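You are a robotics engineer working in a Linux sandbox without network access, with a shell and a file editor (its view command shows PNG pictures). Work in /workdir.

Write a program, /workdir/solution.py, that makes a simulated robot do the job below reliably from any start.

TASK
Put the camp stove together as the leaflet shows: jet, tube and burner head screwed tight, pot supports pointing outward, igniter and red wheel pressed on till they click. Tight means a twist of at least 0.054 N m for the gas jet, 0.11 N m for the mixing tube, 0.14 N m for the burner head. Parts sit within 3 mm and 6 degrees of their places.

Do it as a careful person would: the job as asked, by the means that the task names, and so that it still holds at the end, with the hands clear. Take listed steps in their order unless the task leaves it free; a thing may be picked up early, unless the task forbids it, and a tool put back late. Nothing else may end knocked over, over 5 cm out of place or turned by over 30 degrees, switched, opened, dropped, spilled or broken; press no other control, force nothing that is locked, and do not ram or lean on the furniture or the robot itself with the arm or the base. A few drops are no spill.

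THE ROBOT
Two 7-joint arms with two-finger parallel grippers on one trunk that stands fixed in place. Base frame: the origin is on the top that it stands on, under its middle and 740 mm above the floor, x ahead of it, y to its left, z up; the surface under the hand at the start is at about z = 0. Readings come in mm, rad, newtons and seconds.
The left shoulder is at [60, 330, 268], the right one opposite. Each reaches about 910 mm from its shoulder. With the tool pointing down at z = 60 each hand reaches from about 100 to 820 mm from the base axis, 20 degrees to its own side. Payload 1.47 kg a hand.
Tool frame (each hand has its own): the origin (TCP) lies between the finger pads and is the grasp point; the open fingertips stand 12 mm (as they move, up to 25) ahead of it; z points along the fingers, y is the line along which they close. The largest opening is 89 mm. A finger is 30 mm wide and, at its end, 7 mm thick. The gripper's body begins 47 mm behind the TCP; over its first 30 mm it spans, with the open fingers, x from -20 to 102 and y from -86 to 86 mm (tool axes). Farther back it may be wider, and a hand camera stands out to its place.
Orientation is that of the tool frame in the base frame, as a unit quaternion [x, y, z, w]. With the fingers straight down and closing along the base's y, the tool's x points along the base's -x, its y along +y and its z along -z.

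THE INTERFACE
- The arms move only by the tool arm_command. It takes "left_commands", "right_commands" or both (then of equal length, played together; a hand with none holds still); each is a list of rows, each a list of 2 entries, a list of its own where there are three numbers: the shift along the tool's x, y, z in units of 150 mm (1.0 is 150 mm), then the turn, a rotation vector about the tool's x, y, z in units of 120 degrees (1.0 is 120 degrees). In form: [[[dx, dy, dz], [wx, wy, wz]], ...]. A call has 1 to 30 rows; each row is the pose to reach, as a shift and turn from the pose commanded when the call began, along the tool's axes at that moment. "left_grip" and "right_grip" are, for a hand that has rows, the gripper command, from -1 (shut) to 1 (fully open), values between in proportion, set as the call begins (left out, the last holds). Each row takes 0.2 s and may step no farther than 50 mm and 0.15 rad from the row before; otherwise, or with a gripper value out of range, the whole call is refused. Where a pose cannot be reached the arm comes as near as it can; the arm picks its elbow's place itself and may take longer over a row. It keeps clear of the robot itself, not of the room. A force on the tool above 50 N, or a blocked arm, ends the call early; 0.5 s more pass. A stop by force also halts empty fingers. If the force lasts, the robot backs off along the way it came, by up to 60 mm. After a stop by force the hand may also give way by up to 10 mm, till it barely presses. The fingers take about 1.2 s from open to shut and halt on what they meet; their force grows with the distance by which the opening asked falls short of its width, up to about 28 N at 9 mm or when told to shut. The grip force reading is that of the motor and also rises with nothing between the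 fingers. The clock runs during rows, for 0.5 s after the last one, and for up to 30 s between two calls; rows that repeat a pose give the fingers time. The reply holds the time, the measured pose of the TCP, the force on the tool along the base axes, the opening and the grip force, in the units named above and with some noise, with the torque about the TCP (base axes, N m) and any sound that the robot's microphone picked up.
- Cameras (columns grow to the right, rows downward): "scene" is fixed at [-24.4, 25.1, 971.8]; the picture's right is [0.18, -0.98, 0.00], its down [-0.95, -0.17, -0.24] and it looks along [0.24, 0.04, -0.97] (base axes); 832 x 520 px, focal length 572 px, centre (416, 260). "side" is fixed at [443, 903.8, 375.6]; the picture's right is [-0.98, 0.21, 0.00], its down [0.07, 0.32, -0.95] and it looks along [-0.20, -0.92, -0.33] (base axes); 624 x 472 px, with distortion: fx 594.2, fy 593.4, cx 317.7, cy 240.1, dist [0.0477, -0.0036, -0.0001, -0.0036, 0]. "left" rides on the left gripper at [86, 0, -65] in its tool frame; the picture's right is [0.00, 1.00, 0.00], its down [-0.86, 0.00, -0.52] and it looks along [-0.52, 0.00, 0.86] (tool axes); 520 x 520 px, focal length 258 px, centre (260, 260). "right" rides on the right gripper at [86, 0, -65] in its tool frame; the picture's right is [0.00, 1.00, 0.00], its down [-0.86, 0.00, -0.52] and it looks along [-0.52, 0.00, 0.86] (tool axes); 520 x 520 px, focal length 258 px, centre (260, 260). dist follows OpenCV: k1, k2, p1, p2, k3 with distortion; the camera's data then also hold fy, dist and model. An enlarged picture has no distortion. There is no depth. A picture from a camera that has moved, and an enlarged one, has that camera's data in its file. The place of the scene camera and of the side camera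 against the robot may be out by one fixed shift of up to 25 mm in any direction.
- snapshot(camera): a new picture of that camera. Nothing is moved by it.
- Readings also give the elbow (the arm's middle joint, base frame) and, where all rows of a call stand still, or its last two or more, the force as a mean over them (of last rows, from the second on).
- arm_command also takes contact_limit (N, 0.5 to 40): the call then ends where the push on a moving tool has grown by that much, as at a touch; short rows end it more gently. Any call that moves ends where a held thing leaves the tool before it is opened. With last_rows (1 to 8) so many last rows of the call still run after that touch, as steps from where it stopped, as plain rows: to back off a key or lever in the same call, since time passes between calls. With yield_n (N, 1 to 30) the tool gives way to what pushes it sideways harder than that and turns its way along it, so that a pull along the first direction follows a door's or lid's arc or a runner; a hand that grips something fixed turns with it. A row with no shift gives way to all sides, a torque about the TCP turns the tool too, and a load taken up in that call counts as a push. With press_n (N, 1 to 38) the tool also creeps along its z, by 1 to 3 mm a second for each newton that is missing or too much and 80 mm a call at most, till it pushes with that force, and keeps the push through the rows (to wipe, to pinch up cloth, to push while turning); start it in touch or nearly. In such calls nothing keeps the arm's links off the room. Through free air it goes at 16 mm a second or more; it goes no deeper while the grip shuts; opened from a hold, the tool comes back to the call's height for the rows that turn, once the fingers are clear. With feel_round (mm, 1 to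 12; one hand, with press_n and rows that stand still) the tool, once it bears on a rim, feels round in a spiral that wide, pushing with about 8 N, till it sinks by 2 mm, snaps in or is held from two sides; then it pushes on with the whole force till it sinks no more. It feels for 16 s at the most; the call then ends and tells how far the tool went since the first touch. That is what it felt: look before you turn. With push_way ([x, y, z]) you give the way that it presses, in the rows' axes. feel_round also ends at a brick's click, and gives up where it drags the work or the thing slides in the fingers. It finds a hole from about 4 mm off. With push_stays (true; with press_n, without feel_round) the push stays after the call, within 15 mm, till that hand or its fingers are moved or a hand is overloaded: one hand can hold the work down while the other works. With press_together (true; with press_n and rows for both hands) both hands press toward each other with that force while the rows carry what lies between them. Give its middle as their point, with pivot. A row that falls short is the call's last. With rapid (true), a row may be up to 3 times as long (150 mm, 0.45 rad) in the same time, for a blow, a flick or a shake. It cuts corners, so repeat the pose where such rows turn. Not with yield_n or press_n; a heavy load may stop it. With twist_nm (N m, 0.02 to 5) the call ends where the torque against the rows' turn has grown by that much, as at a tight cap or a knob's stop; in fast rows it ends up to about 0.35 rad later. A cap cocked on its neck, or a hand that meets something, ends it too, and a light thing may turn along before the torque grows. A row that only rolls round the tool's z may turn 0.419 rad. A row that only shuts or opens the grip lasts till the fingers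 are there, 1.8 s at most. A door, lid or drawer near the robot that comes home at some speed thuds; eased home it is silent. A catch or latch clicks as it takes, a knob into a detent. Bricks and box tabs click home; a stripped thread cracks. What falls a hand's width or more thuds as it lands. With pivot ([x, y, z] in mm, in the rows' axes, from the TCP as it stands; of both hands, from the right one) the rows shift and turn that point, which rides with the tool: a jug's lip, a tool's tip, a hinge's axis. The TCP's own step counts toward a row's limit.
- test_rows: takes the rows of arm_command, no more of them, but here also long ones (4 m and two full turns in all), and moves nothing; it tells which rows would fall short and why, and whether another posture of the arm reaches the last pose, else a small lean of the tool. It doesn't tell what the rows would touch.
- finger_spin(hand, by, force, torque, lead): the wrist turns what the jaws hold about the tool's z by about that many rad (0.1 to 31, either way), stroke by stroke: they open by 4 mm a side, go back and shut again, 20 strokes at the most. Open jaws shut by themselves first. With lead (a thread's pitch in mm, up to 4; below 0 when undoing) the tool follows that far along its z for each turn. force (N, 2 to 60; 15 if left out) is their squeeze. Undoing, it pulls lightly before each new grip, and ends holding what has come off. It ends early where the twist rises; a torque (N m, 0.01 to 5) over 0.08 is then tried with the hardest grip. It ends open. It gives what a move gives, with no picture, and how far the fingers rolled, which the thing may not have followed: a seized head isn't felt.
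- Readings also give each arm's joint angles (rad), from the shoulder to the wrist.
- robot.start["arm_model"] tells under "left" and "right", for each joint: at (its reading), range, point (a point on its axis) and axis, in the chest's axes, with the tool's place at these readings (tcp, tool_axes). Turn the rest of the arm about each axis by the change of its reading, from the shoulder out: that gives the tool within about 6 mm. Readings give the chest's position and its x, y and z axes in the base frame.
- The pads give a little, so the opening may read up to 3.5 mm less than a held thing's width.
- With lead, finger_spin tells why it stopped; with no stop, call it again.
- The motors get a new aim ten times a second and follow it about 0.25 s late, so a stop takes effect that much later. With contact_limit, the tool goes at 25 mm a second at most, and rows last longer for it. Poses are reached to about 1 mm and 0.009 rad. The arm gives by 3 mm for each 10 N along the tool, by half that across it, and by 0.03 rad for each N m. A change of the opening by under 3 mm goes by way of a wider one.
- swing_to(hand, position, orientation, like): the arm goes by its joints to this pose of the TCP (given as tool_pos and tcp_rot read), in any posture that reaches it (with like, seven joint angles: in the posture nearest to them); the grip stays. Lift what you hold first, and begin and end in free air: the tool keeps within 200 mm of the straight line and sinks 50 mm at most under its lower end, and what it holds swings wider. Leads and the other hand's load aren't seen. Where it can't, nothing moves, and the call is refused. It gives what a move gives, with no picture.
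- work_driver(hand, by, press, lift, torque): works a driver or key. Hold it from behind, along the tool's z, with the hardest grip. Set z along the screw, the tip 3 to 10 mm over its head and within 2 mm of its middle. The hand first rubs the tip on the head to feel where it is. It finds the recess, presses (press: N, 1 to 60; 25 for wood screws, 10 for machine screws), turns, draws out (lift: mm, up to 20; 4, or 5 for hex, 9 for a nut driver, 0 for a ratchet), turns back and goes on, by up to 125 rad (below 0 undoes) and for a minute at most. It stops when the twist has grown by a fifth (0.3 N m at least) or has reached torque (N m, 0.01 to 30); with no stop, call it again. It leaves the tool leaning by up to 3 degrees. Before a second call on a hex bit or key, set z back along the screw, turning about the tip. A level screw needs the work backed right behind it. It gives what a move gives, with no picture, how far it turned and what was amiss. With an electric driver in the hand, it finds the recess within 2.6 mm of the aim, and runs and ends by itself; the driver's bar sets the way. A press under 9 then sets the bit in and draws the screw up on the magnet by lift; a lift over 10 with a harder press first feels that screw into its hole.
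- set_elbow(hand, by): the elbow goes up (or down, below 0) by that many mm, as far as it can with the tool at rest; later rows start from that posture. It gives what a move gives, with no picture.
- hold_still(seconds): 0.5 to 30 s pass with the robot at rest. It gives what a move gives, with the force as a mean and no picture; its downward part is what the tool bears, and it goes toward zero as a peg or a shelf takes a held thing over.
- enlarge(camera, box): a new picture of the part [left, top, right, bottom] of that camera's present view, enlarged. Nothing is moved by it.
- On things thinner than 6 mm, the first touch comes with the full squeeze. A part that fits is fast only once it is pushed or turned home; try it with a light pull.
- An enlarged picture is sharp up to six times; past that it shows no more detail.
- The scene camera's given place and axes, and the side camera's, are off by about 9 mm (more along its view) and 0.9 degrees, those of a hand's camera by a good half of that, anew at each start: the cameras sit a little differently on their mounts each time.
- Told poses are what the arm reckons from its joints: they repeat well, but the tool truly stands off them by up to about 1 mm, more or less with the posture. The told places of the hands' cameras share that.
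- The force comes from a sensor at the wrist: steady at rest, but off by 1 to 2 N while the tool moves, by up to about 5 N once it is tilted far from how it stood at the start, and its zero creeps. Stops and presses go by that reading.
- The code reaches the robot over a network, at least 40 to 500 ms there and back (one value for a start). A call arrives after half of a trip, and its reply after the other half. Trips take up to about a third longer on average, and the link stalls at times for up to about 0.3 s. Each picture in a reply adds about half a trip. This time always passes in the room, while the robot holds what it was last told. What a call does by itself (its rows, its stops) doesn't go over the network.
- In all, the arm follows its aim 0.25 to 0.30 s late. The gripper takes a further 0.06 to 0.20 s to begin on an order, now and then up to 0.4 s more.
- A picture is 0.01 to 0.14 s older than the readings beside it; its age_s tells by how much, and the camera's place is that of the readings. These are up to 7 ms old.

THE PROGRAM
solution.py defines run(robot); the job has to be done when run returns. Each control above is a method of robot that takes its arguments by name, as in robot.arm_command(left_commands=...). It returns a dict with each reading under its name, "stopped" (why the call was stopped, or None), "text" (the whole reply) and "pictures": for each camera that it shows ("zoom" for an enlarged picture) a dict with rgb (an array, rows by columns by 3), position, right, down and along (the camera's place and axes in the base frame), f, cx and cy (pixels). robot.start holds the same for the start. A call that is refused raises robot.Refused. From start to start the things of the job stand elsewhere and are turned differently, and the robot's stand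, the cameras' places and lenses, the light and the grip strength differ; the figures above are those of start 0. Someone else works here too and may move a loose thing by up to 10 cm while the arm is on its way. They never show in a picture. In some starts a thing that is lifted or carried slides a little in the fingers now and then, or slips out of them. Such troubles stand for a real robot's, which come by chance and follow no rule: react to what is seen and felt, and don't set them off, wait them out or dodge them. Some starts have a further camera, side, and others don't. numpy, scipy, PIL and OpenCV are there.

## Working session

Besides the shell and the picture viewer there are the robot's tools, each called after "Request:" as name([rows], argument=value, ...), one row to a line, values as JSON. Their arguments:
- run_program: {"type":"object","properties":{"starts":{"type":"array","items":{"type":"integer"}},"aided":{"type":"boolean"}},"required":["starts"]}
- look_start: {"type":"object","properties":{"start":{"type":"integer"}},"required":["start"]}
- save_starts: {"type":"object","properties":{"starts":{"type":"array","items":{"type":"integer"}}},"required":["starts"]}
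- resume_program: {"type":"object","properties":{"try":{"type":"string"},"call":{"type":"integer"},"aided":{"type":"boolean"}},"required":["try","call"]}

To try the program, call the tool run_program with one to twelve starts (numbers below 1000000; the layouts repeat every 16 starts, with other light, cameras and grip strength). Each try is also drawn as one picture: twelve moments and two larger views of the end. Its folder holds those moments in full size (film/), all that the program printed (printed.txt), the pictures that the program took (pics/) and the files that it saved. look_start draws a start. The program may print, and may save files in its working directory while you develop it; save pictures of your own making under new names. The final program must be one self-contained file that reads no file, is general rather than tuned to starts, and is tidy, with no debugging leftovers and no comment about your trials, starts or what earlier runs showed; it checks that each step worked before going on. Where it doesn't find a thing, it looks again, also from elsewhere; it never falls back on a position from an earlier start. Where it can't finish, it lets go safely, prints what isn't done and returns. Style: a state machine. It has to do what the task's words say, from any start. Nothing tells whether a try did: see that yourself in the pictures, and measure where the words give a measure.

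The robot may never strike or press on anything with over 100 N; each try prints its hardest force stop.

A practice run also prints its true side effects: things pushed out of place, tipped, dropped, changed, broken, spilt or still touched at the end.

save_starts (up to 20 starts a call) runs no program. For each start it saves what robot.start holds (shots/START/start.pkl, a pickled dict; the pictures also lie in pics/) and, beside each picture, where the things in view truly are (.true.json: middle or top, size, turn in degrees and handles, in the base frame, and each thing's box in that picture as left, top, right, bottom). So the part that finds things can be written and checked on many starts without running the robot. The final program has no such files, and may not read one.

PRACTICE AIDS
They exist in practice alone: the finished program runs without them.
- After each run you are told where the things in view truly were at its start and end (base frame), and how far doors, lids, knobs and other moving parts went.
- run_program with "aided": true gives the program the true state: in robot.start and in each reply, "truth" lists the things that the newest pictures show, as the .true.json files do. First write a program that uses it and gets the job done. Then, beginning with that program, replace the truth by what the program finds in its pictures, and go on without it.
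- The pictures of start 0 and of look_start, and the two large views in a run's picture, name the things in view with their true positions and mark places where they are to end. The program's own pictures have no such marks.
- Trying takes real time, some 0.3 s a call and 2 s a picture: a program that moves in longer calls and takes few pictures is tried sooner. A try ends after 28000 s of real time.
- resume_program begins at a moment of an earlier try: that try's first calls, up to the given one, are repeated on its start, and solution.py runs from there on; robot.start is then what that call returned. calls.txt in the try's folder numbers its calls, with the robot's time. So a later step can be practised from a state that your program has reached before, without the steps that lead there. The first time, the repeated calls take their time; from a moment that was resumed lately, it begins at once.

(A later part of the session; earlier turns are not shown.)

```bash
cd /workdir; cat src/e_arm.py src/f_table.py
```

```text
# ---------------------------------------------------------------- one arm with its gripper and camera

FLIP = Pose.turn(x=math.pi)
FULL_OPENING = 88.9
STEEP = 40 * DEG        # a hand that leans by less counts as pointing down
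CAMERA_TILT = math.atan2(0.5177, 0.8556)
CAMERA_MOUNT = Pose((86, 0, -65)) @ Pose.turn(y=-CAMERA_TILT) @ Pose.turn(z=90 * DEG)


class Blocked(Exception):
    """A move was refused, fell short or met something."""


class Struck(Blocked):
    """A move was stopped by a hard knock."""


class Lost(Exception):
    """The part is no longer in the fingers."""


def downward(point, yaw):
    return Pose.flat(*point, yaw) @ FLIP


def hand_yaw(tool):
    return bearing(tool.R[:, 1]) + 90 * DEG


def lean_of(tool):
    return angle_between(tool.axis, -UP)


def fingertips(opening):
    """How far ahead of the TCP the fingertips stand; they swing on links."""
    return math.sqrt(55 ** 2 - (opening / 2 - 9) ** 2) - 29.9


def hand_prisms(opening):
    """The room that the hand takes: rows of least and most x, least and most |y| and most z, open toward the wrist."""
    tip, side = fingertips(opening), opening / 2
    return np.array([(-15, 15, side, side + 8, tip), (-16, 16, side, side + 15, tip - 18),
                     (-19, 19, side, side + 43, tip - 38), (-20, 20, 0, 45, -47), (-45, 45, 0, 66, -77),
                     (60, 104, 0, 18, -47), (-70, 70, 0, 70, -170)])


def hand_heights(tool, opening):
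    """How high over the table each piece of a hand is, for a hand that leans about its y."""
    x0, x1, _, _, z1 = hand_prisms(opening).T
    return tool.p[2] + np.minimum(x0 * tool.R[2, 0], x1 * tool.R[2, 0]) + z1 * tool.R[2, 2]


def hand_gaps(tool, opening, cloud):
    """The distance between each piece of the hand at this pose and a cloud of points."""
    x, y, z = tool.inverse()(cloud).T
    x0, x1, y0, y1, z1 = hand_prisms(opening).T[..., None]
    outside = [np.maximum(x0 - x, x - x1), np.maximum(y0 - np.abs(y), np.abs(y) - y1), z - z1]
    return np.sqrt(sum(d.clip(0) ** 2 for d in outside).min(1, initial=60 ** 2))


class Arm:
    def __init__(self, robot, side, readings):
        self.robot, self.side, self.readings = robot, side, readings
        self.outward = 1 if side == "left" else -1
        self.shoulder = np.array(robot.start["arm_model"][side]["point"][0]) * (1, 1, 0)
        self.aim = self.pose
        self.mount = CAMERA_MOUNT
        self.load = None
        self.sounds = ""
        self.squeezing = False
        self.park_at(self.polar(self.pose)[1] + self.outward * 25 * DEG)

    def park_at(self, azimuth):
        self.parking = self.at_polar(240, azimuth, 480, -self.outward * 90 * DEG)
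        self.parked = False

    def park_away_from(self, point):
        while span(self.parking.p - point) < 240 and self.outward * self.polar(self.parking)[1] < 80 * DEG:
            self.park_at(self.polar(self.parking)[1] + self.outward * 10 * DEG)

    def reading(self, name):
        return self.readings[f"{self.side}_{name}"]

    @property
    def pose(self):
        return Pose(self.reading("tool_pos"), Rotation.from_quat(self.reading("tcp_rot")).as_matrix())

    @property
    def opening(self):
        return self.reading("gripper_width")

    @property
    def twist(self):
        """The torque against a clockwise turn of the hand that points down."""
        return self.reading("wrist_torque")[2]

    def polar(self, tool):
        """Radius, azimuth and height about the shoulder, and the hand's yaw from the azimuth."""
        offset = tool.p - self.shoulder
        return np.array([span(offset), bearing(offset), offset[2], wrap(hand_yaw(tool) - bearing(offset))])

    def at_polar(self, radius, azimuth, height, roll):
        return downward(self.shoulder + heading(azimuth) * radius + UP * height, azimuth + roll)

    def posture(self, tool):
        """The joint angles with the elbow upright, and the distance from shoulder to wrist."""
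        upper, fore = 297.7, 351.2
        flange = tool((0, 0, -247)) - self.shoulder - 268 * UP
        hinge = unit(np.cross(UP, flange))
        for _ in range(6):
            offset = unit(np.cross(tool.axis, hinge))
            wrist = flange - 76 * offset
            azimuth, stretch = bearing(wrist), np.linalg.norm(wrist)
            bend = math.acos(np.clip((stretch ** 2 - upper ** 2 - fore ** 2) / (2 * upper * fore), -1, 1))
            lift = angle_between(unit(wrist), UP) - math.atan2(fore * math.sin(bend), upper + fore * math.cos(bend))
            lift, bend = lift - 0.1773, bend + 0.3998
            across = heading(azimuth + 90 * DEG)
            forearm = heading(azimuth) * math.sin(lift + bend) + UP * math.cos(lift + bend)
            square = np.cross(forearm, tool.axis)
            hinge = unit(hinge * 0.2 + square * math.copysign(1, square @ across + 0.5))
        joints = [-azimuth, lift, 0, bend, -turn_about(forearm, across, hinge), turn_about(hinge, forearm, tool.axis),
                  -turn_about(tool.axis, offset, tool.R[:, 0])]
        return np.multiply(joints, [self.outward, 1] * 3 + [self.outward]), stretch

    def reaches(self, tool):
        radius, _, _, roll = self.polar(tool)
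        flange = span(tool((0, 0, -247)) - self.shoulder)
        if flange < (192 if abs(roll) < 135 * DEG else 215) or radius < min(145, 100 + abs(roll) / DEG):
            return False
        joints, stretch = self.posture(tool)
        return stretch <= 634 and (lean_of(tool) < STEEP or joints[5] > 45 * DEG and abs(joints[6]) < 168 * DEG)

    def call(self, control, **arguments):
        try:
            reply = getattr(self.robot, control)(**arguments)
        except self.robot.Refused as refusal:
            raise Blocked(f"{control} was refused: {refusal}")
        self.readings.update(reply)
        self.sounds += "".join(line for line in reply["text"].splitlines() if line.startswith("heard"))
        return reply["stopped"] or ""

    def distance_to(self, goal):
        return np.linalg.norm((goal.inverse() @ self.pose).vector() * (1, 1, 1, 70, 70, 70))

    def check_move(self, trouble):
        if self.distance_to(self.aim) > 3:
            self.aim = self.pose
        if self.load and self.opening < 1:
            raise Lost(f"the {self.load.kind.name} has left the fingers")
        if trouble:
            raise (Struck if "passed its limit" in trouble else Blocked)(trouble)

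    def follow(self, path, opening=None, **options):
        """Plays the poses as rows. Tells whether the touch or twist asked for in the options ended them."""
        if opening is not None:
            options[f"{self.side}_grip"] = float(np.clip(2 * opening / FULL_OPENING - 1, -1, 1))
        for first in range(0, len(path), 30):
            start, poses = self.aim, path[first:first + 30]
            steps = [(start.inverse() @ pose).vector() for pose in poses]
            rows = [[(step[:3] / 150).tolist(), (step[3:] / (120 * DEG)).tolist()] for step in steps]
            stop = self.call("arm_command", **{f"{self.side}_commands": rows}, **options)
            touched = "as much as was asked" in stop
            if touched:
                way = unit(poses[-1].p - start.p)
                self.aim = Pose(start.p + way * ((self.pose.p - start.p) @ way), self.pose.R)
            else:
                self.aim = self.pose if stop or "press_n" in options else poses[-1]
            asked_for = touched or "torque grew" in stop
            self.check_move("" if asked_for else stop)
            if asked_for:
                return True
        return False

    def line(self, goal, step=45, **options):
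        for tolerance in (3, 7):
            start = self.aim
            way = (start.inverse() @ goal).vector()
            count = max(1, math.ceil(max(np.linalg.norm(way[:3]) / step, np.linalg.norm(way[3:]) / 0.13)))
            touched = self.follow([start @ Pose.step(way * (k + 1) / count) for k in range(count)], **options)
            if touched or self.distance_to(goal) <= tolerance:
                return touched
        raise Blocked("the arm fell short")

    def roll(self, angle, step=0.41, pause=0, **options):
        """Turns about the tool's axis; clockwise from above is positive."""
        count = max(1, math.ceil(abs(angle) / step))
        turns = [0] * pause + [angle * (k + 1) / count for k in range(count)]
        return self.follow([self.aim @ Pose.turn(z=turn) for turn in turns], **options)

    def stay(self, rows=1, **options):
        self.follow([self.aim] * rows, **options)

    def set_fingers(self, opening):
        if opening > 0:
            self.load = None
        self.stay(opening=opening)
        self.aim = self.pose if self.squeezing else self.aim
        self.squeezing = opening == 0

    def centre_on(self, point):
        """Takes out the sideways error with which the arm has come to rest over a point."""
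        for _ in range(2):
            error = (point - self.pose.p) * (1, 1, 0)
            if span(error) < 0.5:
                break
            self.follow([self.aim.moved(error)] * 2)

    def swing(self, goal):
        self.parked = False
        stop = self.call("swing_to", hand=self.side, position=goal.p.tolist(),
                         orientation=Rotation.from_matrix(goal.R).as_quat().tolist(), like=self.posture(goal)[0].clip(-3, 3).tolist())
        self.aim = self.pose if stop else goal
        self.check_move(stop)

    def look(self, point, size):
        """A picture, from rest, of a patch of about this size around a point."""
        self.stay()
        camera = self.pose @ self.mount
        x, y, depth = camera.inverse()(point)
        scale = 257.7 / max(depth, 20)
        half = int(np.clip(scale * size / 2, 44, 260))
        u, v = (int(np.clip(260 + scale * offset, half, 520 - half)) for offset in (x, y))
        reply = self.robot.enlarge(camera=self.side, box=[u - half, v - half, u + half, v + half])
        return View.of(reply["pictures"]["zoom"], camera)

    def fingers(self):
        """The fingers, as something that hides things from the camera."""
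        tip, side = fingertips(self.opening), self.opening / 2
        return [box(-15.5, 15.5, y, y + 13, tip - 70, tip + 0.5) for y in (side, -side - 13)], self.pose

    def hand_clouds(self):
        tip, side = fingertips(self.opening), self.opening / 2
        return [self.pose(rectangle(-17, 17, y * side, y * (side + 14), tip + 2)
                          + rectangle(-22, 22, y * (side - 10), y * (side + 50), -47)) for y in (1, -1)] + [
            self.pose(rectangle(-45, 30, -90, 90, -47) + rectangle(-70, 30, -70, 70, -300))]


# ---------------------------------------------------------------- where everything is

def column(centre, radius, bottom, top):
    return Lathe([(radius, bottom), (radius, top), (0, top)], at=centre).surface(18)


CAMERA_POST = [column((0, 0), 50, 0, 80), box(-60, 67, -24, 24, 78, 107).surface(12)]


@dataclass(eq=False)
class Thing:
    kind: Kind
    place: Pose = None      # relative to what it is on; None while it has not been found
    on: object = None       # the base, the rest or an arm; None on the table
    done: bool = False
    disturbed: bool = False     # it has dropped or been pushed, so it may not stand upright

    @property
    def pose(self):
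        return self.on.pose @ self.place if self.on else self.place

    @property
    def known(self):
        return self.place is not None and (not isinstance(self.on, Thing) or self.on.known)

    @property
    def middle(self):
        return self.pose(self.kind.middle)

    @property
    def cloud(self):
        return self.pose(self.kind.cloud)

    @property
    def shape(self):
        return self.kind.solids, self.pose

    @property
    def fallen(self):
        return self.pose.axis[2] < math.cos(STEEP)

    def put(self, place, on=None):
        self.place, self.on = place, on

    def lose(self):
        self.put(None)
        self.disturbed = bool(self.kind.tilts)


class Table:
    def __init__(self, arms):
        self.arms = arms
        self.base, self.rest, self.leaflet = Thing(BASE), Thing(REST), Thing(LEAFLET)
        supports = [Thing(SUPPORT, slot @ LEAN_IN_SLOT, self.rest) for slot in SLOTS]
        plainest_first = [Thing(kind) for kind in (PEG_BLOCK, HEAD, GUARD, WHEEL, COLLAR, TUBE, IGNITER, JET)]
        self.things = [self.leaflet, self.base, self.rest, *supports, *plainest_first]
        self.fixtures = CAMERA_POST + [
            np.vstack([column(arm.shoulder, 64, 0, 12), column(arm.shoulder, 45, 0, 300)]) for arm in arms
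        ] + [column(arm.shoulder - (75, 0, 0), 25, 0, 50) for arm in arms]

    def on(self, holder):
        return [thing for thing in self.things if thing.on is holder and thing.known]

    def missing(self):
        return [thing for thing in self.things if thing.place is None]

    def obstacles(self, arm, near, but=None, radius=260):
        """Points of everything near a place that the arm's hand has to keep off."""
        clouds = [thing.cloud for thing in self.things if thing.known and thing is not but and thing.on is not arm]
        clouds += [column(other.parking.p, 75, 440, 700) for other in self.arms if other is not arm]
        cloud = np.vstack(clouds + self.fixtures + [self.backdrop()])
        return cloud[np.linalg.norm((cloud - near)[:, :2], axis=1) < radius]

    def backdrop(self):
        """Points of the leaflet, and of the wall that may stand right behind it."""
        wall = [(x, 105, z) for x in ticks(-900, 900, 50) for z in ticks(100, 700, 50)]
        return self.leaflet.pose(np.vstack([LEAFLET.cloud, wall])) if self.leaflet.known else np.zeros((0, 3))

    def blockers(self, arm, thing):
        """What may hide a thing from the arm's camera."""
        return [arm.fingers()] + [other.shape for other in self.things if other is not thing and other.known
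                                  and other is not self.leaflet and span(other.pose.p - thing.pose.p) < 130]

    def explain_robot(self, view):
        for cloud in self.fixtures:
            view.explain(cloud)
        for arm in self.arms:
            clouds = arm.hand_clouds() + [thing.cloud for thing in self.on(arm)]
            if np.linalg.norm(view.camera.p - arm.pose(CAMERA_MOUNT.p)) < 50:
                for cloud in clouds:
                    view.explain(cloud)
            else:
                view.explain(np.vstack([*clouds, arm.pose(rectangle(60, 110, -20, 20, -47))]), margin=45)

    def update(self, view, area, only_missing=False):
        """Finds the things that stand in the area anew, and gives those that were seen."""
        self.explain_robot(view)
        seen = []
        for thing in self.things:
            if thing is self.leaflet:
                self.update_leaflet(view, area, only_missing)
            elif thing.on is None and thing.kind.patch:
                wanted = not thing.known or not only_missing and span(thing.pose.p - area[0]) < area[1]
                if wanted and self.update_thing(thing, view, area):
                    seen.append(thing)
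            for shown in ([thing] + self.on(thing) if thing.known and thing.on is None else []):
                view.explain(shown.cloud)
        return seen

    def update_thing(self, thing, view, area):
        def expected(sighting):
            return thing.known and span(sighting.pose.p - thing.pose.p) < 25

        def merit(sighting):
            return sighting.score + 0.15 * expected(sighting) + 0.1 * (thing is self.base)

        found = sightings(view, thing.kind, area) + (sightings_of_fallen(view, thing.kind, area) if thing.disturbed else [])
        best = max((sighting for sighting in found if self.may_hold(sighting.pose.p)), key=merit, default=None)
        if best is None or merit(best) < 0.38:
            return False
        if thing is self.rest:
            best.pose = self.rest_way_round(best.pose, view)
        thing.place = best.pose
        return True

    def may_hold(self, point):
        """Whether a place is within an arm's reach and before the wall."""
        return (min(span(point - arm.shoulder) for arm in self.arms) < 780
                and (not self.leaflet.known or self.leaflet.pose.inverse()(point)[1] < 105))

    def rest_way_round(self, pose, view):
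        def merit(candidate):
            qualities = [refine(REST.solids, candidate, view, (1, 1, 0, 0, 0, 0.01))[1]]
            qualities += [refine(SUPPORT.solids, candidate @ thing.place, view, (2, 2, 0, 0, 0, 0), reaches=(3, 3))[1] / 4
                          for thing in self.things if thing.on is self.rest]
            return sum(qualities) + (0.07 * math.cos(candidate.yaw - self.rest.pose.yaw) if self.rest.known else 0)

        return max((pose, pose @ Pose.turn(z=math.pi)), key=merit)

    def update_leaflet(self, view, area, only_missing):
        if not self.leaflet.known:
            sighting = sight_leaflet(view)
            self.leaflet.place = sighting.pose if sighting.score > 0.6 else None
        elif not only_missing and np.linalg.norm(self.leaflet.cloud - area[0], axis=1).min() < area[1]:
            pose, quality = locate(LEAFLET.solids, [self.leaflet.pose], view, 14, (3, 10, 0, 0, 0, 0.01), steps=8)
            if quality > 0.6:
                self.leaflet.place = pose

    def shift(self, by):
        for thing in self.on(None):
            thing.place = thing.place.moved(by)
```

```bash
cd /workdir; cat src/g_plan.py
```

```text
# ---------------------------------------------------------------- choosing grips, ways and places

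FLYING_GAP = 155        # under the hand or its load, on the way
PICK_PLAY = 14          # how much wider than a part the fingers open to take it, and to let it go
RELEASE_PLAY = 8
MOST_LEAN = 70 * DEG


@dataclass
class Pick:
    cost: float
    part: Thing
    arm: Arm
    tool: Pose

    @property
    def width(self):
        return grip_width(self.part.kind, self.part.pose.inverse() @ self.tool)


@dataclass
class Target:
    cost: float
    holder: Thing           # None for the table
    seat: Pose
    entry: float            # how far over its seat the part meets the holder

    @property
    def pose(self):
        return self.holder.pose @ self.seat if self.holder else self.seat


def cost_of(choice):
    return choice.cost


def grip_on(kind, yaw=0.0, lean=0.0, offset=0.0):
    """The tool in the frame of the part that it grips; the part lies at the offset along the tool's x."""
    height = max(kind.hold, 2 + (15 - abs(offset)) * abs(math.sin(lean)))
    return (Pose.flat(kind.hold_x, 0, height, yaw) @ FLIP @ Pose.turn(y=lean)
            @ Pose((-offset, 0, -fingertips(kind.width))))


def grip_yaws(kind):
    if kind is JET:
        return np.arange(30, 360, 60) * DEG
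    return np.arange(0, 360, 180 if kind is SUPPORT else 15) * DEG


def upright_grips(kind):
    """The grips on a standing part, by style: the cost of the style and the tools in the part's frame."""
    styles = [(0, 0)] + [(lean * DEG, 0 if kind is SUPPORT else -6 * np.sign(lean))
                         for lean in (-10, 10, -17, 17, -24, 24, -31)]
    if kind is IGNITER:
        styles += [(lean * DEG, offset) for lean, offset in ((0, -5), (0, 5), (-10, -6), (10, 6), (-17, -6), (17, 6))]
    return [(abs(lean) / (3 * DEG) + abs(offset) / 9, [grip_on(kind, yaw, lean, offset) for yaw in grip_yaws(kind)])
            for lean, offset in styles]


def fallen_grips(kind, pose):
    """The same for a fallen part.

    Best, the hand leans over the part's top, to lean the other way as it stands the part up. Where there is no room
    for that, any grip will do that gets the part to a free place.
    """
    waist, bottom = pose((0, 0, kind.hold + 4.5)), pose(kind.cloud)[:, 2].min()
    yaws = bearing(pose.axis) + np.arange(0, math.tau if pose.axis[2] < -0.95 else 1e-3, 30 * DEG)
    ways = [(waist, yaws, lean * DEG, offset) for lean, offset in product((0, -10, -20, -27, -35), (-10, -3, 6))]
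    if abs(pose.axis[2]) < 0.45:
        ways += [(waist, yaws + math.pi, 0, offset) for offset in (-8, 0, 8)]
        ways += [(pose(kind.middle), yaws + side * 90 * DEG, 0, offset) for side in (-1, 1) for offset in (-8, 0, 8)]
    styles = []
    for (centre, yaws, lean, offset), depth in product(ways, (10, 2.5)):
        depth = min(depth, (centre[2] - bottom - 1.5 + (15 - offset) * math.sin(lean)) / math.cos(lean))
        tools = [pose.inverse() @ downward(centre, yaw) @ Pose.turn(y=lean) for yaw in yaws]
        grips = [tool @ Pose((-offset, 0, depth - fingertips(grip_width(kind, tool)))) for tool in tools]
        down = landing(kind, grips[0].inverse())
        if depth >= 1:
            styles.append((angle_between(down.axis, UP) / (2 * DEG) + down(kind.cloud)[:, 2].min()
                           + 3 * max(0, 5 - depth) + abs(offset) / 9 + 20 * (centre is not waist), grips))
    return sorted(styles, key=lambda style: style[0])


def grip_width(kind, grip):
    return kind.height if abs(grip.R[2, 1]) > 0.7 else kind.width


def landing(kind, held):
    """How a held part comes down on the table: as upright as the hand's lean allows, the fingers off the table."""
    grip = held.inverse()
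    lean = math.atan2(grip.R[2, 0], -grip.R[2, 2])
    if lean_of(grip) < STEEP:
        return Pose()
    lean = min(lean % math.tau, MOST_LEAN) if grip.R[2, 0] > -0.1 and abs(grip.R[2, 1]) < 0.3 else 0
    pose = kind.resting(FLIP @ Pose.turn(y=lean) @ Pose(R=held.R))
    return pose.moved(UP * max(0, 1 - hand_heights(pose @ grip, grip_width(kind, grip))[0]))


def backed_off(tool, part):
    """The pose from which a part is looked at and taken."""
    return tool @ Pose((0, 0, tool.inverse()(part.cloud)[:, 2].min() - fingertips(part.kind.width) - 22))


class Planner:
    def __init__(self, table):
        self.table = table
        self.failed = []

    def strain(self, arm, tool, opening, cloud):
        """How awkward a pose of the hand is; infinite where it is out of reach or in the way of something."""
        other, = (other for other in self.table.arms if other is not arm)
        to_other = min(span(point - other.shoulder) for point in tool([(0, 0, 0), (0, 0, -247)]))
        if to_other < 220 or hand_heights(tool, opening)[3:].min() < 6:
            return math.inf
        if not arm.reaches(tool) or not arm.reaches(tool.moved(UP * 150)):
            return math.inf
        gaps = np.inf
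        for rise in (0, 12, 24, 36) if lean_of(tool) > 2 * DEG else [0]:
            gaps = np.minimum(gaps, hand_gaps(tool.moved(UP * rise), opening, cloud))
            if gaps[:3].min() < 1.5 or gaps[3:].min() < 5:
                return math.inf
        radius, roll = arm.polar(tool)[0], abs(arm.posture(tool)[0][6])
        failures = sum(tried is arm and span(pose.p - tool.p) < 40 and np.trace(pose.R.T @ tool.R) > 2.97
                       for tried, pose in self.failed)
        return (np.sum(20 / gaps) + 0.3 * roll + max(0, roll - 150 * DEG) * 25
                + max(0, radius - 560, 260 - radius) / 30 + max(0, 280 - to_other) / 5 + 40 * failures)

    @staticmethod
    def hidden(tool, point, cloud):
        eye = tool(CAMERA_MOUNT.p)
        way = unit(eye - point)
        along = (cloud - point) @ way
        return bool(np.any((along > 10) & (np.linalg.norm(cloud - point - np.outer(along, way), axis=1) < 16)))

    def best_pick(self, parts, active):
        """Of several parts the most awkward goes first, while it still has the choice of seats."""
        choices = [[pick for arm in self.table.arms for pick in self.picks(part, arm, active)] for part in parts]
        return max((min(picks, key=cost_of) for picks in choices if picks), key=cost_of, default=None)

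    def picks(self, part, arm, active):
        kind = part.kind
        cloud = self.table.obstacles(arm, part.pose.p, but=part)
        found = []
        for style, grips in fallen_grips(kind, part.pose) if part.fallen else upright_grips(kind):
            onward, opening = None, grip_width(kind, grips[0]) + PICK_PLAY
            for grip in grips:
                tool, least = part.pose @ grip, min((pick.cost for pick in found), default=math.inf)
                cost = style + self.strain(arm, tool, opening, cloud) if style < least else math.inf
                if cost >= least:
                    continue
                if onward is None or kind is SUPPORT:
                    target = self.best_seat(part, arm, grip.inverse())
                    onward = target.cost if target else math.inf if kind is SUPPORT else 0 if part.fallen else 60
                cost += onward + 4 * self.hidden(backed_off(tool, part), part.middle, cloud)
                cost += angle_between(tool.R[:, 0], arm.aim.R[:, 0]) + span(tool.p - arm.aim.p) / 400 if arm is active else 6
                if cost < math.inf:
                    found.append(Pick(cost, part, arm, tool))
        return found

    def free_arc(self, part, arm):
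        """The least and most roll between which the hand can turn a part on its thread."""
        kind, seat = part.kind, self.table.base.pose @ part.kind.seats[0]
        cloud = self.table.obstacles(arm, seat.p, but=part)
        radius, azimuth, height, _ = arm.polar(seat @ grip_on(kind))
        best, run = [], []
        for roll in np.arange(-160, 161, 10) * DEG:
            tool = arm.at_polar(radius, azimuth, height, roll)
            gaps = hand_gaps(tool, kind.width + RELEASE_PLAY, cloud)
            run = run + [roll] if arm.reaches(tool) and gaps[:3].min() > 1.5 and gaps[3:].min() > 8 else []
            best = max(best, run, key=len)
        return (best[0], best[-1]) if len(best) > 13 else None

    def best_seat(self, part, arm, held):
        """The best way to bring the part, held like this, to its place on the stove."""
        kind, base = part.kind, self.table.base
        cloud = self.table.obstacles(arm, base.pose.p, but=part)
        arc = self.free_arc(part, arm) if kind.twist else (-math.pi, math.pi)
        if arc is None or lean_of(held.inverse()) > STEEP:
            return None
        if kind is SUPPORT:
            seats = [seat for seat in SOCKETS
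                     if all(span(other.place.p - seat.p) > 10 for other in self.table.on(base) if other is not part)]
        else:
            seats = [kind.seats[0] @ Pose.turn(z=yaw * DEG) for yaw in range(0, 360, 15)]
        targets = []
        for seat in seats:
            tool = base.pose @ seat @ held.inverse()
            roll = arm.polar(tool)[3]
            cost = self.strain(arm, tool, kind.width + RELEASE_PLAY, cloud)
            if kind.twist:
                cost += 0.6 * (arc[1] - roll) + 15 / (arc[1] - arc[0])
            if cost < math.inf and arc[0] <= roll <= arc[1]:
                targets.append(Target(cost, base, seat, kind.entry - seat.p[2]))
        return min(targets, key=cost_of, default=None)

    def best_stopover(self, part, arm, overview):
        """The best place to put the part down at, so that it can be taken anew by either hand."""
        table, kind = self.table, part.kind
        steep = lean_of(part.place.inverse()) > STEEP
        if kind is SUPPORT:
            places = [(table.rest, slot, 8) for slot in SLOTS
                      if table.rest.known and all(span(other.place.p - slot.p) > 10 for other in table.on(table.rest))]
        else:
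            things = np.vstack([thing.cloud for thing in table.things if thing.known and thing is not part])
            spots = [spot for spot in table_grid(table.base.pose.p, 330, 30).reshape(-1, 3)
                     if all(260 < span(spot - other.shoulder) < 620 for other in table.arms) and span(spot) > 160
                     and np.linalg.norm((things - spot)[:, :2], axis=1).min() > kind.size / 2 + 35
                     and overview.read(overview.bare, table_grid(spot, 40, 10)).mean() > 0.8]
            spots.sort(key=lambda spot: span(spot - arm.aim.p))
            down = landing(kind, part.place)
            places = [(None, Pose.flat(*spot, yaw * DEG) @ down, 0)
                      for spot in (spots[::2] if steep else spots[:10]) for yaw in range(0, 360, 30)]
        targets = [Target(0, *place) for place in places]
        cloud, backdrop = table.obstacles(arm, table.base.pose.p, but=part, radius=750), table.backdrop()
        for target in targets:
            tool = target.pose @ part.place.inverse()
            target.cost = span(tool.p - arm.aim.p) / 60 + self.strain(arm, tool, arm.opening + RELEASE_PLAY, cloud)
            if steep and target.cost < math.inf:
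                target.cost += 60 - hand_gaps(tool.moved(UP * 100), FULL_OPENING, backdrop).min()
        return min((target for target in targets if target.cost < math.inf), key=cost_of, default=None)

    def viewpoints(self, part, active):
        """Poses over the stove from which a camera sees a fitted part, the best first; a support must show its side."""
        height = max(thing.cloud[:, 2].max() for thing in self.table.on(self.table.base)) + 47
        found = []
        for arm in self.table.arms:
            radius, azimuth, _, _ = arm.polar(part.pose)
            cloud = self.table.obstacles(arm, part.pose.p, but=part)
            for roll in np.arange(-150, 151, 30) * DEG:
                tool = arm.at_polar(np.clip(radius, 230, 620), azimuth, height, roll)
                camera = tool @ CAMERA_MOUNT
                sight = part.pose.inverse()(camera.p)
                poor = (part.kind is SUPPORT and abs(sight[1]) < abs(sight[0]) or self.hidden(tool, part.middle, cloud)
                        or angle_between(camera.axis, unit(part.middle - camera.p)) > 30 * DEG)
                cost = self.strain(arm, tool, FULL_OPENING, cloud) + 30 * poor
                cost += 2 * abs(roll - arm.polar(arm.aim)[3]) if arm is active else 20
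                if cost < math.inf:
                    found.append(Pick(cost, part, arm, tool))
        return sorted(found, key=cost_of)

    def route(self, arm, goal):
        """Poses high over the table through which the arm can swing to the goal without meeting the leaflet."""
        hang = max([25] + [arm.pose.p[2] - thing.cloud[:, 2].min() for thing in self.table.on(arm)])
        hang += 60 * (max(lean_of(arm.aim), lean_of(goal)) > STEEP)
        backdrop = self.table.backdrop()

        def gap(tool):
            return hand_gaps(tool.moved(UP * (10 - hang)), 60, backdrop).min()

        for level in (FLYING_GAP + hang, 325 + hang):
            first, last = (pose.at_height(max(level, pose.p[2])) for pose in (arm.aim, goal))
            needed = min(30, gap(first), gap(last)) - 3
            for limit in (math.inf, 450, 350, 260):
                ends = [arm.polar(first), arm.polar(last)]
                stops = [np.r_[limit, end[1:]] for end in ends if end[0] > limit + 20]
                way = [ends[0], *stops, ends[1]]
                if all(gap(arm.at_polar(*(a + (b - a) * t))) >= needed
                       for a, b in zip(way, way[1:]) for t in np.linspace(0.1, 0.9, 9)):
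                    return [first, *(arm.at_polar(*stop) for stop in stops), last]
        raise Blocked("no way past the leaflet")

    def lookouts(self, near):
        """Poses from which the hands' cameras see the table, the nearest to a place first."""
        backdrop = self.table.backdrop()
        rings = [(280, (-85, -35, 15))] + [(500, (-70, -40, -10, 15))] * self.table.leaflet.known
        poses = [(arm, arm.at_polar(radius, arm.outward * azimuth * DEG, 330, 0)) for arm in self.table.arms
                 for radius, azimuths in rings for azimuth in azimuths]
        safe = [(arm, pose) for arm, pose in poses if hand_gaps(pose.at_height(0), 90, backdrop).min() > 20]
        return sorted(safe, key=lambda item: span(item[1].p - near))
```

```bash
cd /workdir; sed -n 1,300p src/h_job.py
```

```text
# ---------------------------------------------------------------- the job

PITCH = 1.5
THREAD_TURN = 3 * math.tau
FREE_TURN = 930 * DEG       # so far a thread runs without any resistance
TIGHTENING_ROOM = 45 * DEG
GOOD_FIT = 0.5
STATES_PER_STEP = 60


class State(Enum):
    SURVEY = auto()
    CALIBRATE = auto()
    NEXT = auto()
    SEARCH = auto()
    APPROACH = auto()
    AIM = auto()
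    GRASP = auto()
    CARRY = auto()
    LOWER = auto()
    SCREW = auto()
    PRESS = auto()
    CHECK = auto()
    RECOVER = auto()
    INSPECT = auto()
    DONE = auto()
    GIVE_UP = auto()


def good_fit(kind, quality):
    """The ribs of the wheel blur its outline, so less of it can match."""
    return quality > (0.7 * GOOD_FIT if kind is WHEEL else GOOD_FIT)


class Job:
    def __init__(self, robot):
        self.robot = robot
        readings = dict(robot.start)
        self.arms = [Arm(robot, side, readings) for side in ("left", "right")]
        self.table = Table(self.arms)
        self.planner = Planner(self.table)
        self.uncalibrated = list(self.arms)
        self.scene_shift = np.zeros(3)
        self.overview = None
        self.part = self.pick = self.target = self.goal = None
        self.last_seen = WORK_AREA[0]
        self.turned = 0.0
        self.fastened = False
        self.effort = 0

    def run(self):
        state = State.SURVEY
        while state not in (State.DONE, State.GIVE_UP):
            self.effort += 1
            try:
                state = getattr(self, state.name.lower())() if self.effort <= STATES_PER_STEP else State.GIVE_UP
            except (Blocked, Lost) as trouble:
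                print(f"{state.name.lower()}: {trouble}")
                self.effort += isinstance(trouble, Struck) * STATES_PER_STEP // 3
                if isinstance(trouble, Blocked) and self.goal:
                    self.planner.failed.append((self.arm, self.goal))
                state = State.RECOVER
        self.finish()

    # ---- moving

    def use(self, arm):
        for other in self.arms:
            if other is not arm:
                self.park(other)
        self.arm = arm

    def park(self, arm):
        if not arm.parked:
            self.fly(arm, arm.parking)
            arm.parked = True

    def fly(self, arm, goal, **options):
        top = max(arm.aim.p[2], goal.p[2])
        high = top > FLYING_GAP - 10
        if span(goal.p - arm.aim.p) < (60 if high else 15) and abs(arm.polar(goal)[3] - arm.polar(arm.aim)[3]) < 0.6 + high:
            corner = (goal if goal.p[2] < top else arm.aim).at_height(top)
            if span(goal.p - arm.aim.p) > 3 and abs(goal.p[2] - arm.aim.p[2]) > 10:
                arm.line(corner)
        else:
            first, *others = self.planner.route(arm, goal)
            if first.p[2] > arm.aim.p[2] + 1:
                arm.line(first)
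            for pose in others:
                arm.swing(pose)
        if options or np.linalg.norm((arm.aim.inverse() @ goal).vector()) > 1e-3:
            arm.line(goal, **options)
        arm.parked = False

    def get_clear(self):
        """Lets go of what is not being carried, and rises."""
        arm = self.arm
        if arm.squeezing and not arm.load:
            arm.set_fingers(arm.opening + RELEASE_PLAY)
        above = arm.aim.at_height(max(arm.aim.p[2], 200))
        try:
            arm.line(above, step=20)
        except Blocked:
            arm.swing(above.moved(unit(arm.parking.p - above.p) * 60))

    def withdraw(self, distance):
        self.arm.line(self.arm.aim @ Pose((0, 0, -distance)), step=20)

    # ---- looking

    def look_around(self, point, radius=150):
        return self.table.update(self.arm.look(point, 2.4 * radius), (point, radius))

    def look_from_above(self, only_missing):
        for arm in self.arms:
            self.park(arm)
        self.overview = View.of(self.robot.snapshot(camera="scene")["pictures"]["scene"])
        self.overview.camera = self.overview.camera.moved(self.scene_shift)
        self.table.update(self.overview, WORK_AREA, only_missing)

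    def measure_holder(self, holder):
        """Measures where the base or the rest stands; False if it isn't where it was."""
        flat = Pose.flat(*holder.pose.p[:2], 0, holder.pose.yaw)
        view = self.arm.look(holder.middle, holder.kind.size + 30)
        spread = (5, 5, 1.5, 0.004, 0.004, 0.2) if holder is self.table.base else (5, 5, 0, 0, 0, 0.1)
        pose, quality = locate(holder.kind.solids, [flat @ Pose.turn(z=a * DEG) for a in (0, -4, 4)], view, 8, spread,
                               self.table.blockers(self.arm, holder))
        if quality > GOOD_FIT:
            holder.place = pose
        return quality > GOOD_FIT

    def measure_part(self, part, poses, radius, spread, **options):
        view = self.arm.look(poses[0](part.kind.middle), 1.2 * part.kind.size + 3 * radius)
        pose, quality = locate(part.kind.solids, poses, view, radius, spread, self.table.blockers(self.arm, part),
                               **options)
        return pose if good_fit(part.kind, quality) else None

    def measure_load(self):
        """Measures how the part sits in the fingers, which may have let it slide; False if it can't be made out.

        A support shows only its edge to the camera, so it is felt into place instead.
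        """
        arm, part = self.arm, self.part
        if part.kind is SUPPORT:
            return True
        along = (arm.pose.R[:, 0], arm.pose.R[:, 2])
        spread = (4, 4, 4, 0.03, 0.03, 0.03 * bool(part.kind.period))
        pose = self.measure_part(part, [part.pose], 4, spread, along=along)
        if pose is None:
            swung = [arm.pose @ Pose.turn(y=a * DEG) @ part.place for a in (0, -8, 8, -16, 16, -24, 24)]
            pose = self.measure_part(part, [pose.moved(-14 * UP) for pose in swung], 20, spread, along=along)
        if pose is not None:
            part.place = arm.pose.inverse() @ pose
        return pose is not None

    def measure_fitted(self, part):
        """Where the part is against its seat on the stove, or None if it doesn't show there."""
        kind, base = part.kind, self.table.base
        seat = min(kind.seats, key=lambda seat: span(seat.p - part.place.p))
        turns = [Pose.turn(y=a * DEG) for a in ticks(-3, 4, 1)] if kind is SUPPORT else kind.turns(6 * DEG)
        spread = (1, 1, 1, 0.03, 0.01, 0.05) if kind is SUPPORT else (0.7, 0.7, 4, 0.01, 0.01, 0.3 * bool(kind.period))
        poses = [base.pose @ seat @ Pose((0, 0, z)) @ turn for z in (0, *ticks(2, kind.entry - seat.p[2], 2))
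                 for turn in turns]
        pose = self.measure_part(part, poses, 1.5, spread)
        if pose is None:
            return None
        part.put(base.pose.inverse() @ pose, base)
        return seat.inverse() @ part.place

    # ---- the states

    def survey(self):
        self.look_from_above(only_missing=False)
        return State.NEXT

    def calibrate(self):
        """Finds how a hand's camera really sits, from three views of the stove base."""
        base = self.table.base
        for arm in self.arms:
            arm.park_away_from(base.pose.p)
        self.use(self.uncalibrated[0])
        arm, sights = self.arm, []
        radius, azimuth, _, _ = arm.polar(base.pose)
        setbacks = sum(tried is arm for tried, _ in self.planner.failed)
        first = arm.at_polar(max(230, min(radius, 660) - 30 * setbacks), azimuth, 300, (110 + 20 * (setbacks % 3)) * DEG)
        cloud = self.table.obstacles(arm, first.p)
        heights = [z for z in (140, 200, 250) if all(
            hand_gaps(first.at_height(z) @ Pose.turn(z=turn), FULL_OPENING, cloud).min() > 25
            for turn in ticks(0, 220 * DEG, 20 * DEG))] + [300]
        self.goal = first
        self.fly(arm, first.at_height(max(heights[0], 200)))
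        from_afar = base.pose.p
        if not self.table.update_thing(base, arm.look(base.pose.p, 400), (base.pose.p, 130)):
            base.lose()
            return State.SEARCH
        arm.line(first.at_height(heights[0]))
        while len(sights) < 3:
            if sights:
                arm.roll(110 * DEG)
            view, pose = arm.look(base.middle, 240), base.pose
            nearer = unit(view.camera.p - pose.p)
            for reach, turns in ((30, [0]), (10, [0, -4, 4])):
                poses = [Pose.flat(*pose.p, pose.yaw + turn * DEG).moved(nearer * reach * depth)
                         for depth in ticks(-0.8, 0.8, 0.3) for turn in turns]
                pose, quality = locate(BASE.solids, poses, view, reach, (20, 20, 10, 0.02, 0.02, 0.2),
                                       self.table.blockers(arm, base), steps=22)
            if quality < GOOD_FIT:
                raise Blocked("the stove base doesn't show well from here")
            sights.append((arm.pose, view.camera.inverse() @ pose))

        def misfit(x):
            back = Pose.flat(x[6], x[7], 0, x[8]).inverse()
            errors = [(back @ tool @ CAMERA_MOUNT @ Pose.step(x[:6]) @ seen).vector() for tool, seen in sights]
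            return np.r_[np.ravel(np.multiply(errors, (1, 1, 1, 100, 100, 100))), x[:6] * (0.03, 0.03, 0.03, 20, 20, 20)]

        fit = least_squares(misfit, np.r_[np.zeros(6), base.pose.p[:2], base.pose.yaw])
        if np.abs(fit.fun[:-6]).max() > 1.2 + 0.3 * setbacks:
            raise Blocked("the views of the stove base don't agree")
        arm.mount = CAMERA_MOUNT @ Pose.step(fit.x[:6])
        measured = Pose.flat(fit.x[6], fit.x[7], 0, fit.x[8])
        if len(self.uncalibrated) == len(self.arms) and span(measured.p - from_afar) < 50:
            self.scene_shift = measured.p - from_afar
            self.table.shift(self.scene_shift)
        base.place = measured
        self.uncalibrated.remove(arm)
        self.effort, self.planner.failed = 0, []
        return State.NEXT

    def next(self):
        if not (self.table.base.known and self.table.leaflet.known):
            return State.SEARCH
        if self.uncalibrated:
            return State.CALIBRATE
        for arm in self.arms:
            if arm.load:
                self.use(arm)
                return State.CARRY
        waiting = self.waiting()
        if not waiting:
            return State.INSPECT
        if not any(part.known for part in waiting):
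            return State.SEARCH
        return State.APPROACH

    def waiting(self):
        """The parts of the leaflet's first step that isn't done."""
        for kind in ORDER:
            parts = [thing for thing in self.table.things if thing.kind is kind and not thing.done]
            if parts:
                return parts
        return []

    def search(self):
        def found():
            return (self.table.base.known and self.table.leaflet.known
                    and (self.uncalibrated or any(part.known for part in self.waiting())))

        self.look_from_above(only_missing=True)
        for arm, pose in self.planner.lookouts(self.last_seen):
            if found():
                break
            self.use(arm)
            self.goal = pose
            self.fly(arm, pose, opening=None if arm.load else FULL_OPENING)
            self.table.update(arm.look(pose.at_height(0).p, 700), (pose.at_height(0).p, 330), only_missing=True)
        if not found():
            self.effort += STATES_PER_STEP // 3
            for part in self.waiting():
                part.disturbed = bool(part.kind.tilts)
        return State.NEXT

    def plan_pick(self, parts):
        self.pick = self.planner.best_pick(parts, self.arm)
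        if self.pick is None:
            self.effort += STATES_PER_STEP // 6
            raise Blocked(f"no grip on the {parts[0].kind.name} is within reach")
        self.part, self.goal = self.pick.part, self.pick.tool

    def approach(self):
        self.plan_pick([part for part in self.waiting() if part.known])
        self.use(self.pick.arm)
        part = self.part
        self.fly(self.arm, backed_off(self.pick.tool, part).at_height(200), opening=FULL_OPENING)
        standing = part.on or part
        self.last_seen = standing.middle * (1, 1, 0)
        if standing not in self.look_around(self.last_seen):
            print(f"the {standing.kind.name} isn't where it was")
            standing.lose()
            return State.NEXT
        return State.AIM

    def aim(self):
        self.plan_pick([self.part])
        self.use(self.pick.arm)
        arm, part, kind = self.arm, self.part, self.part.kind
        self.fly(arm, backed_off(self.pick.tool, part), opening=self.pick.width + PICK_PLAY + 6 * (kind is SUPPORT))
        if part.on:
            pose = self.measure_holder(part.on) and self.measure_part(part, [part.pose], 3, (0, 1, 0, 0.03, 0, 0.05),
                                                                      along=[part.pose.R[:, 1]])
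```

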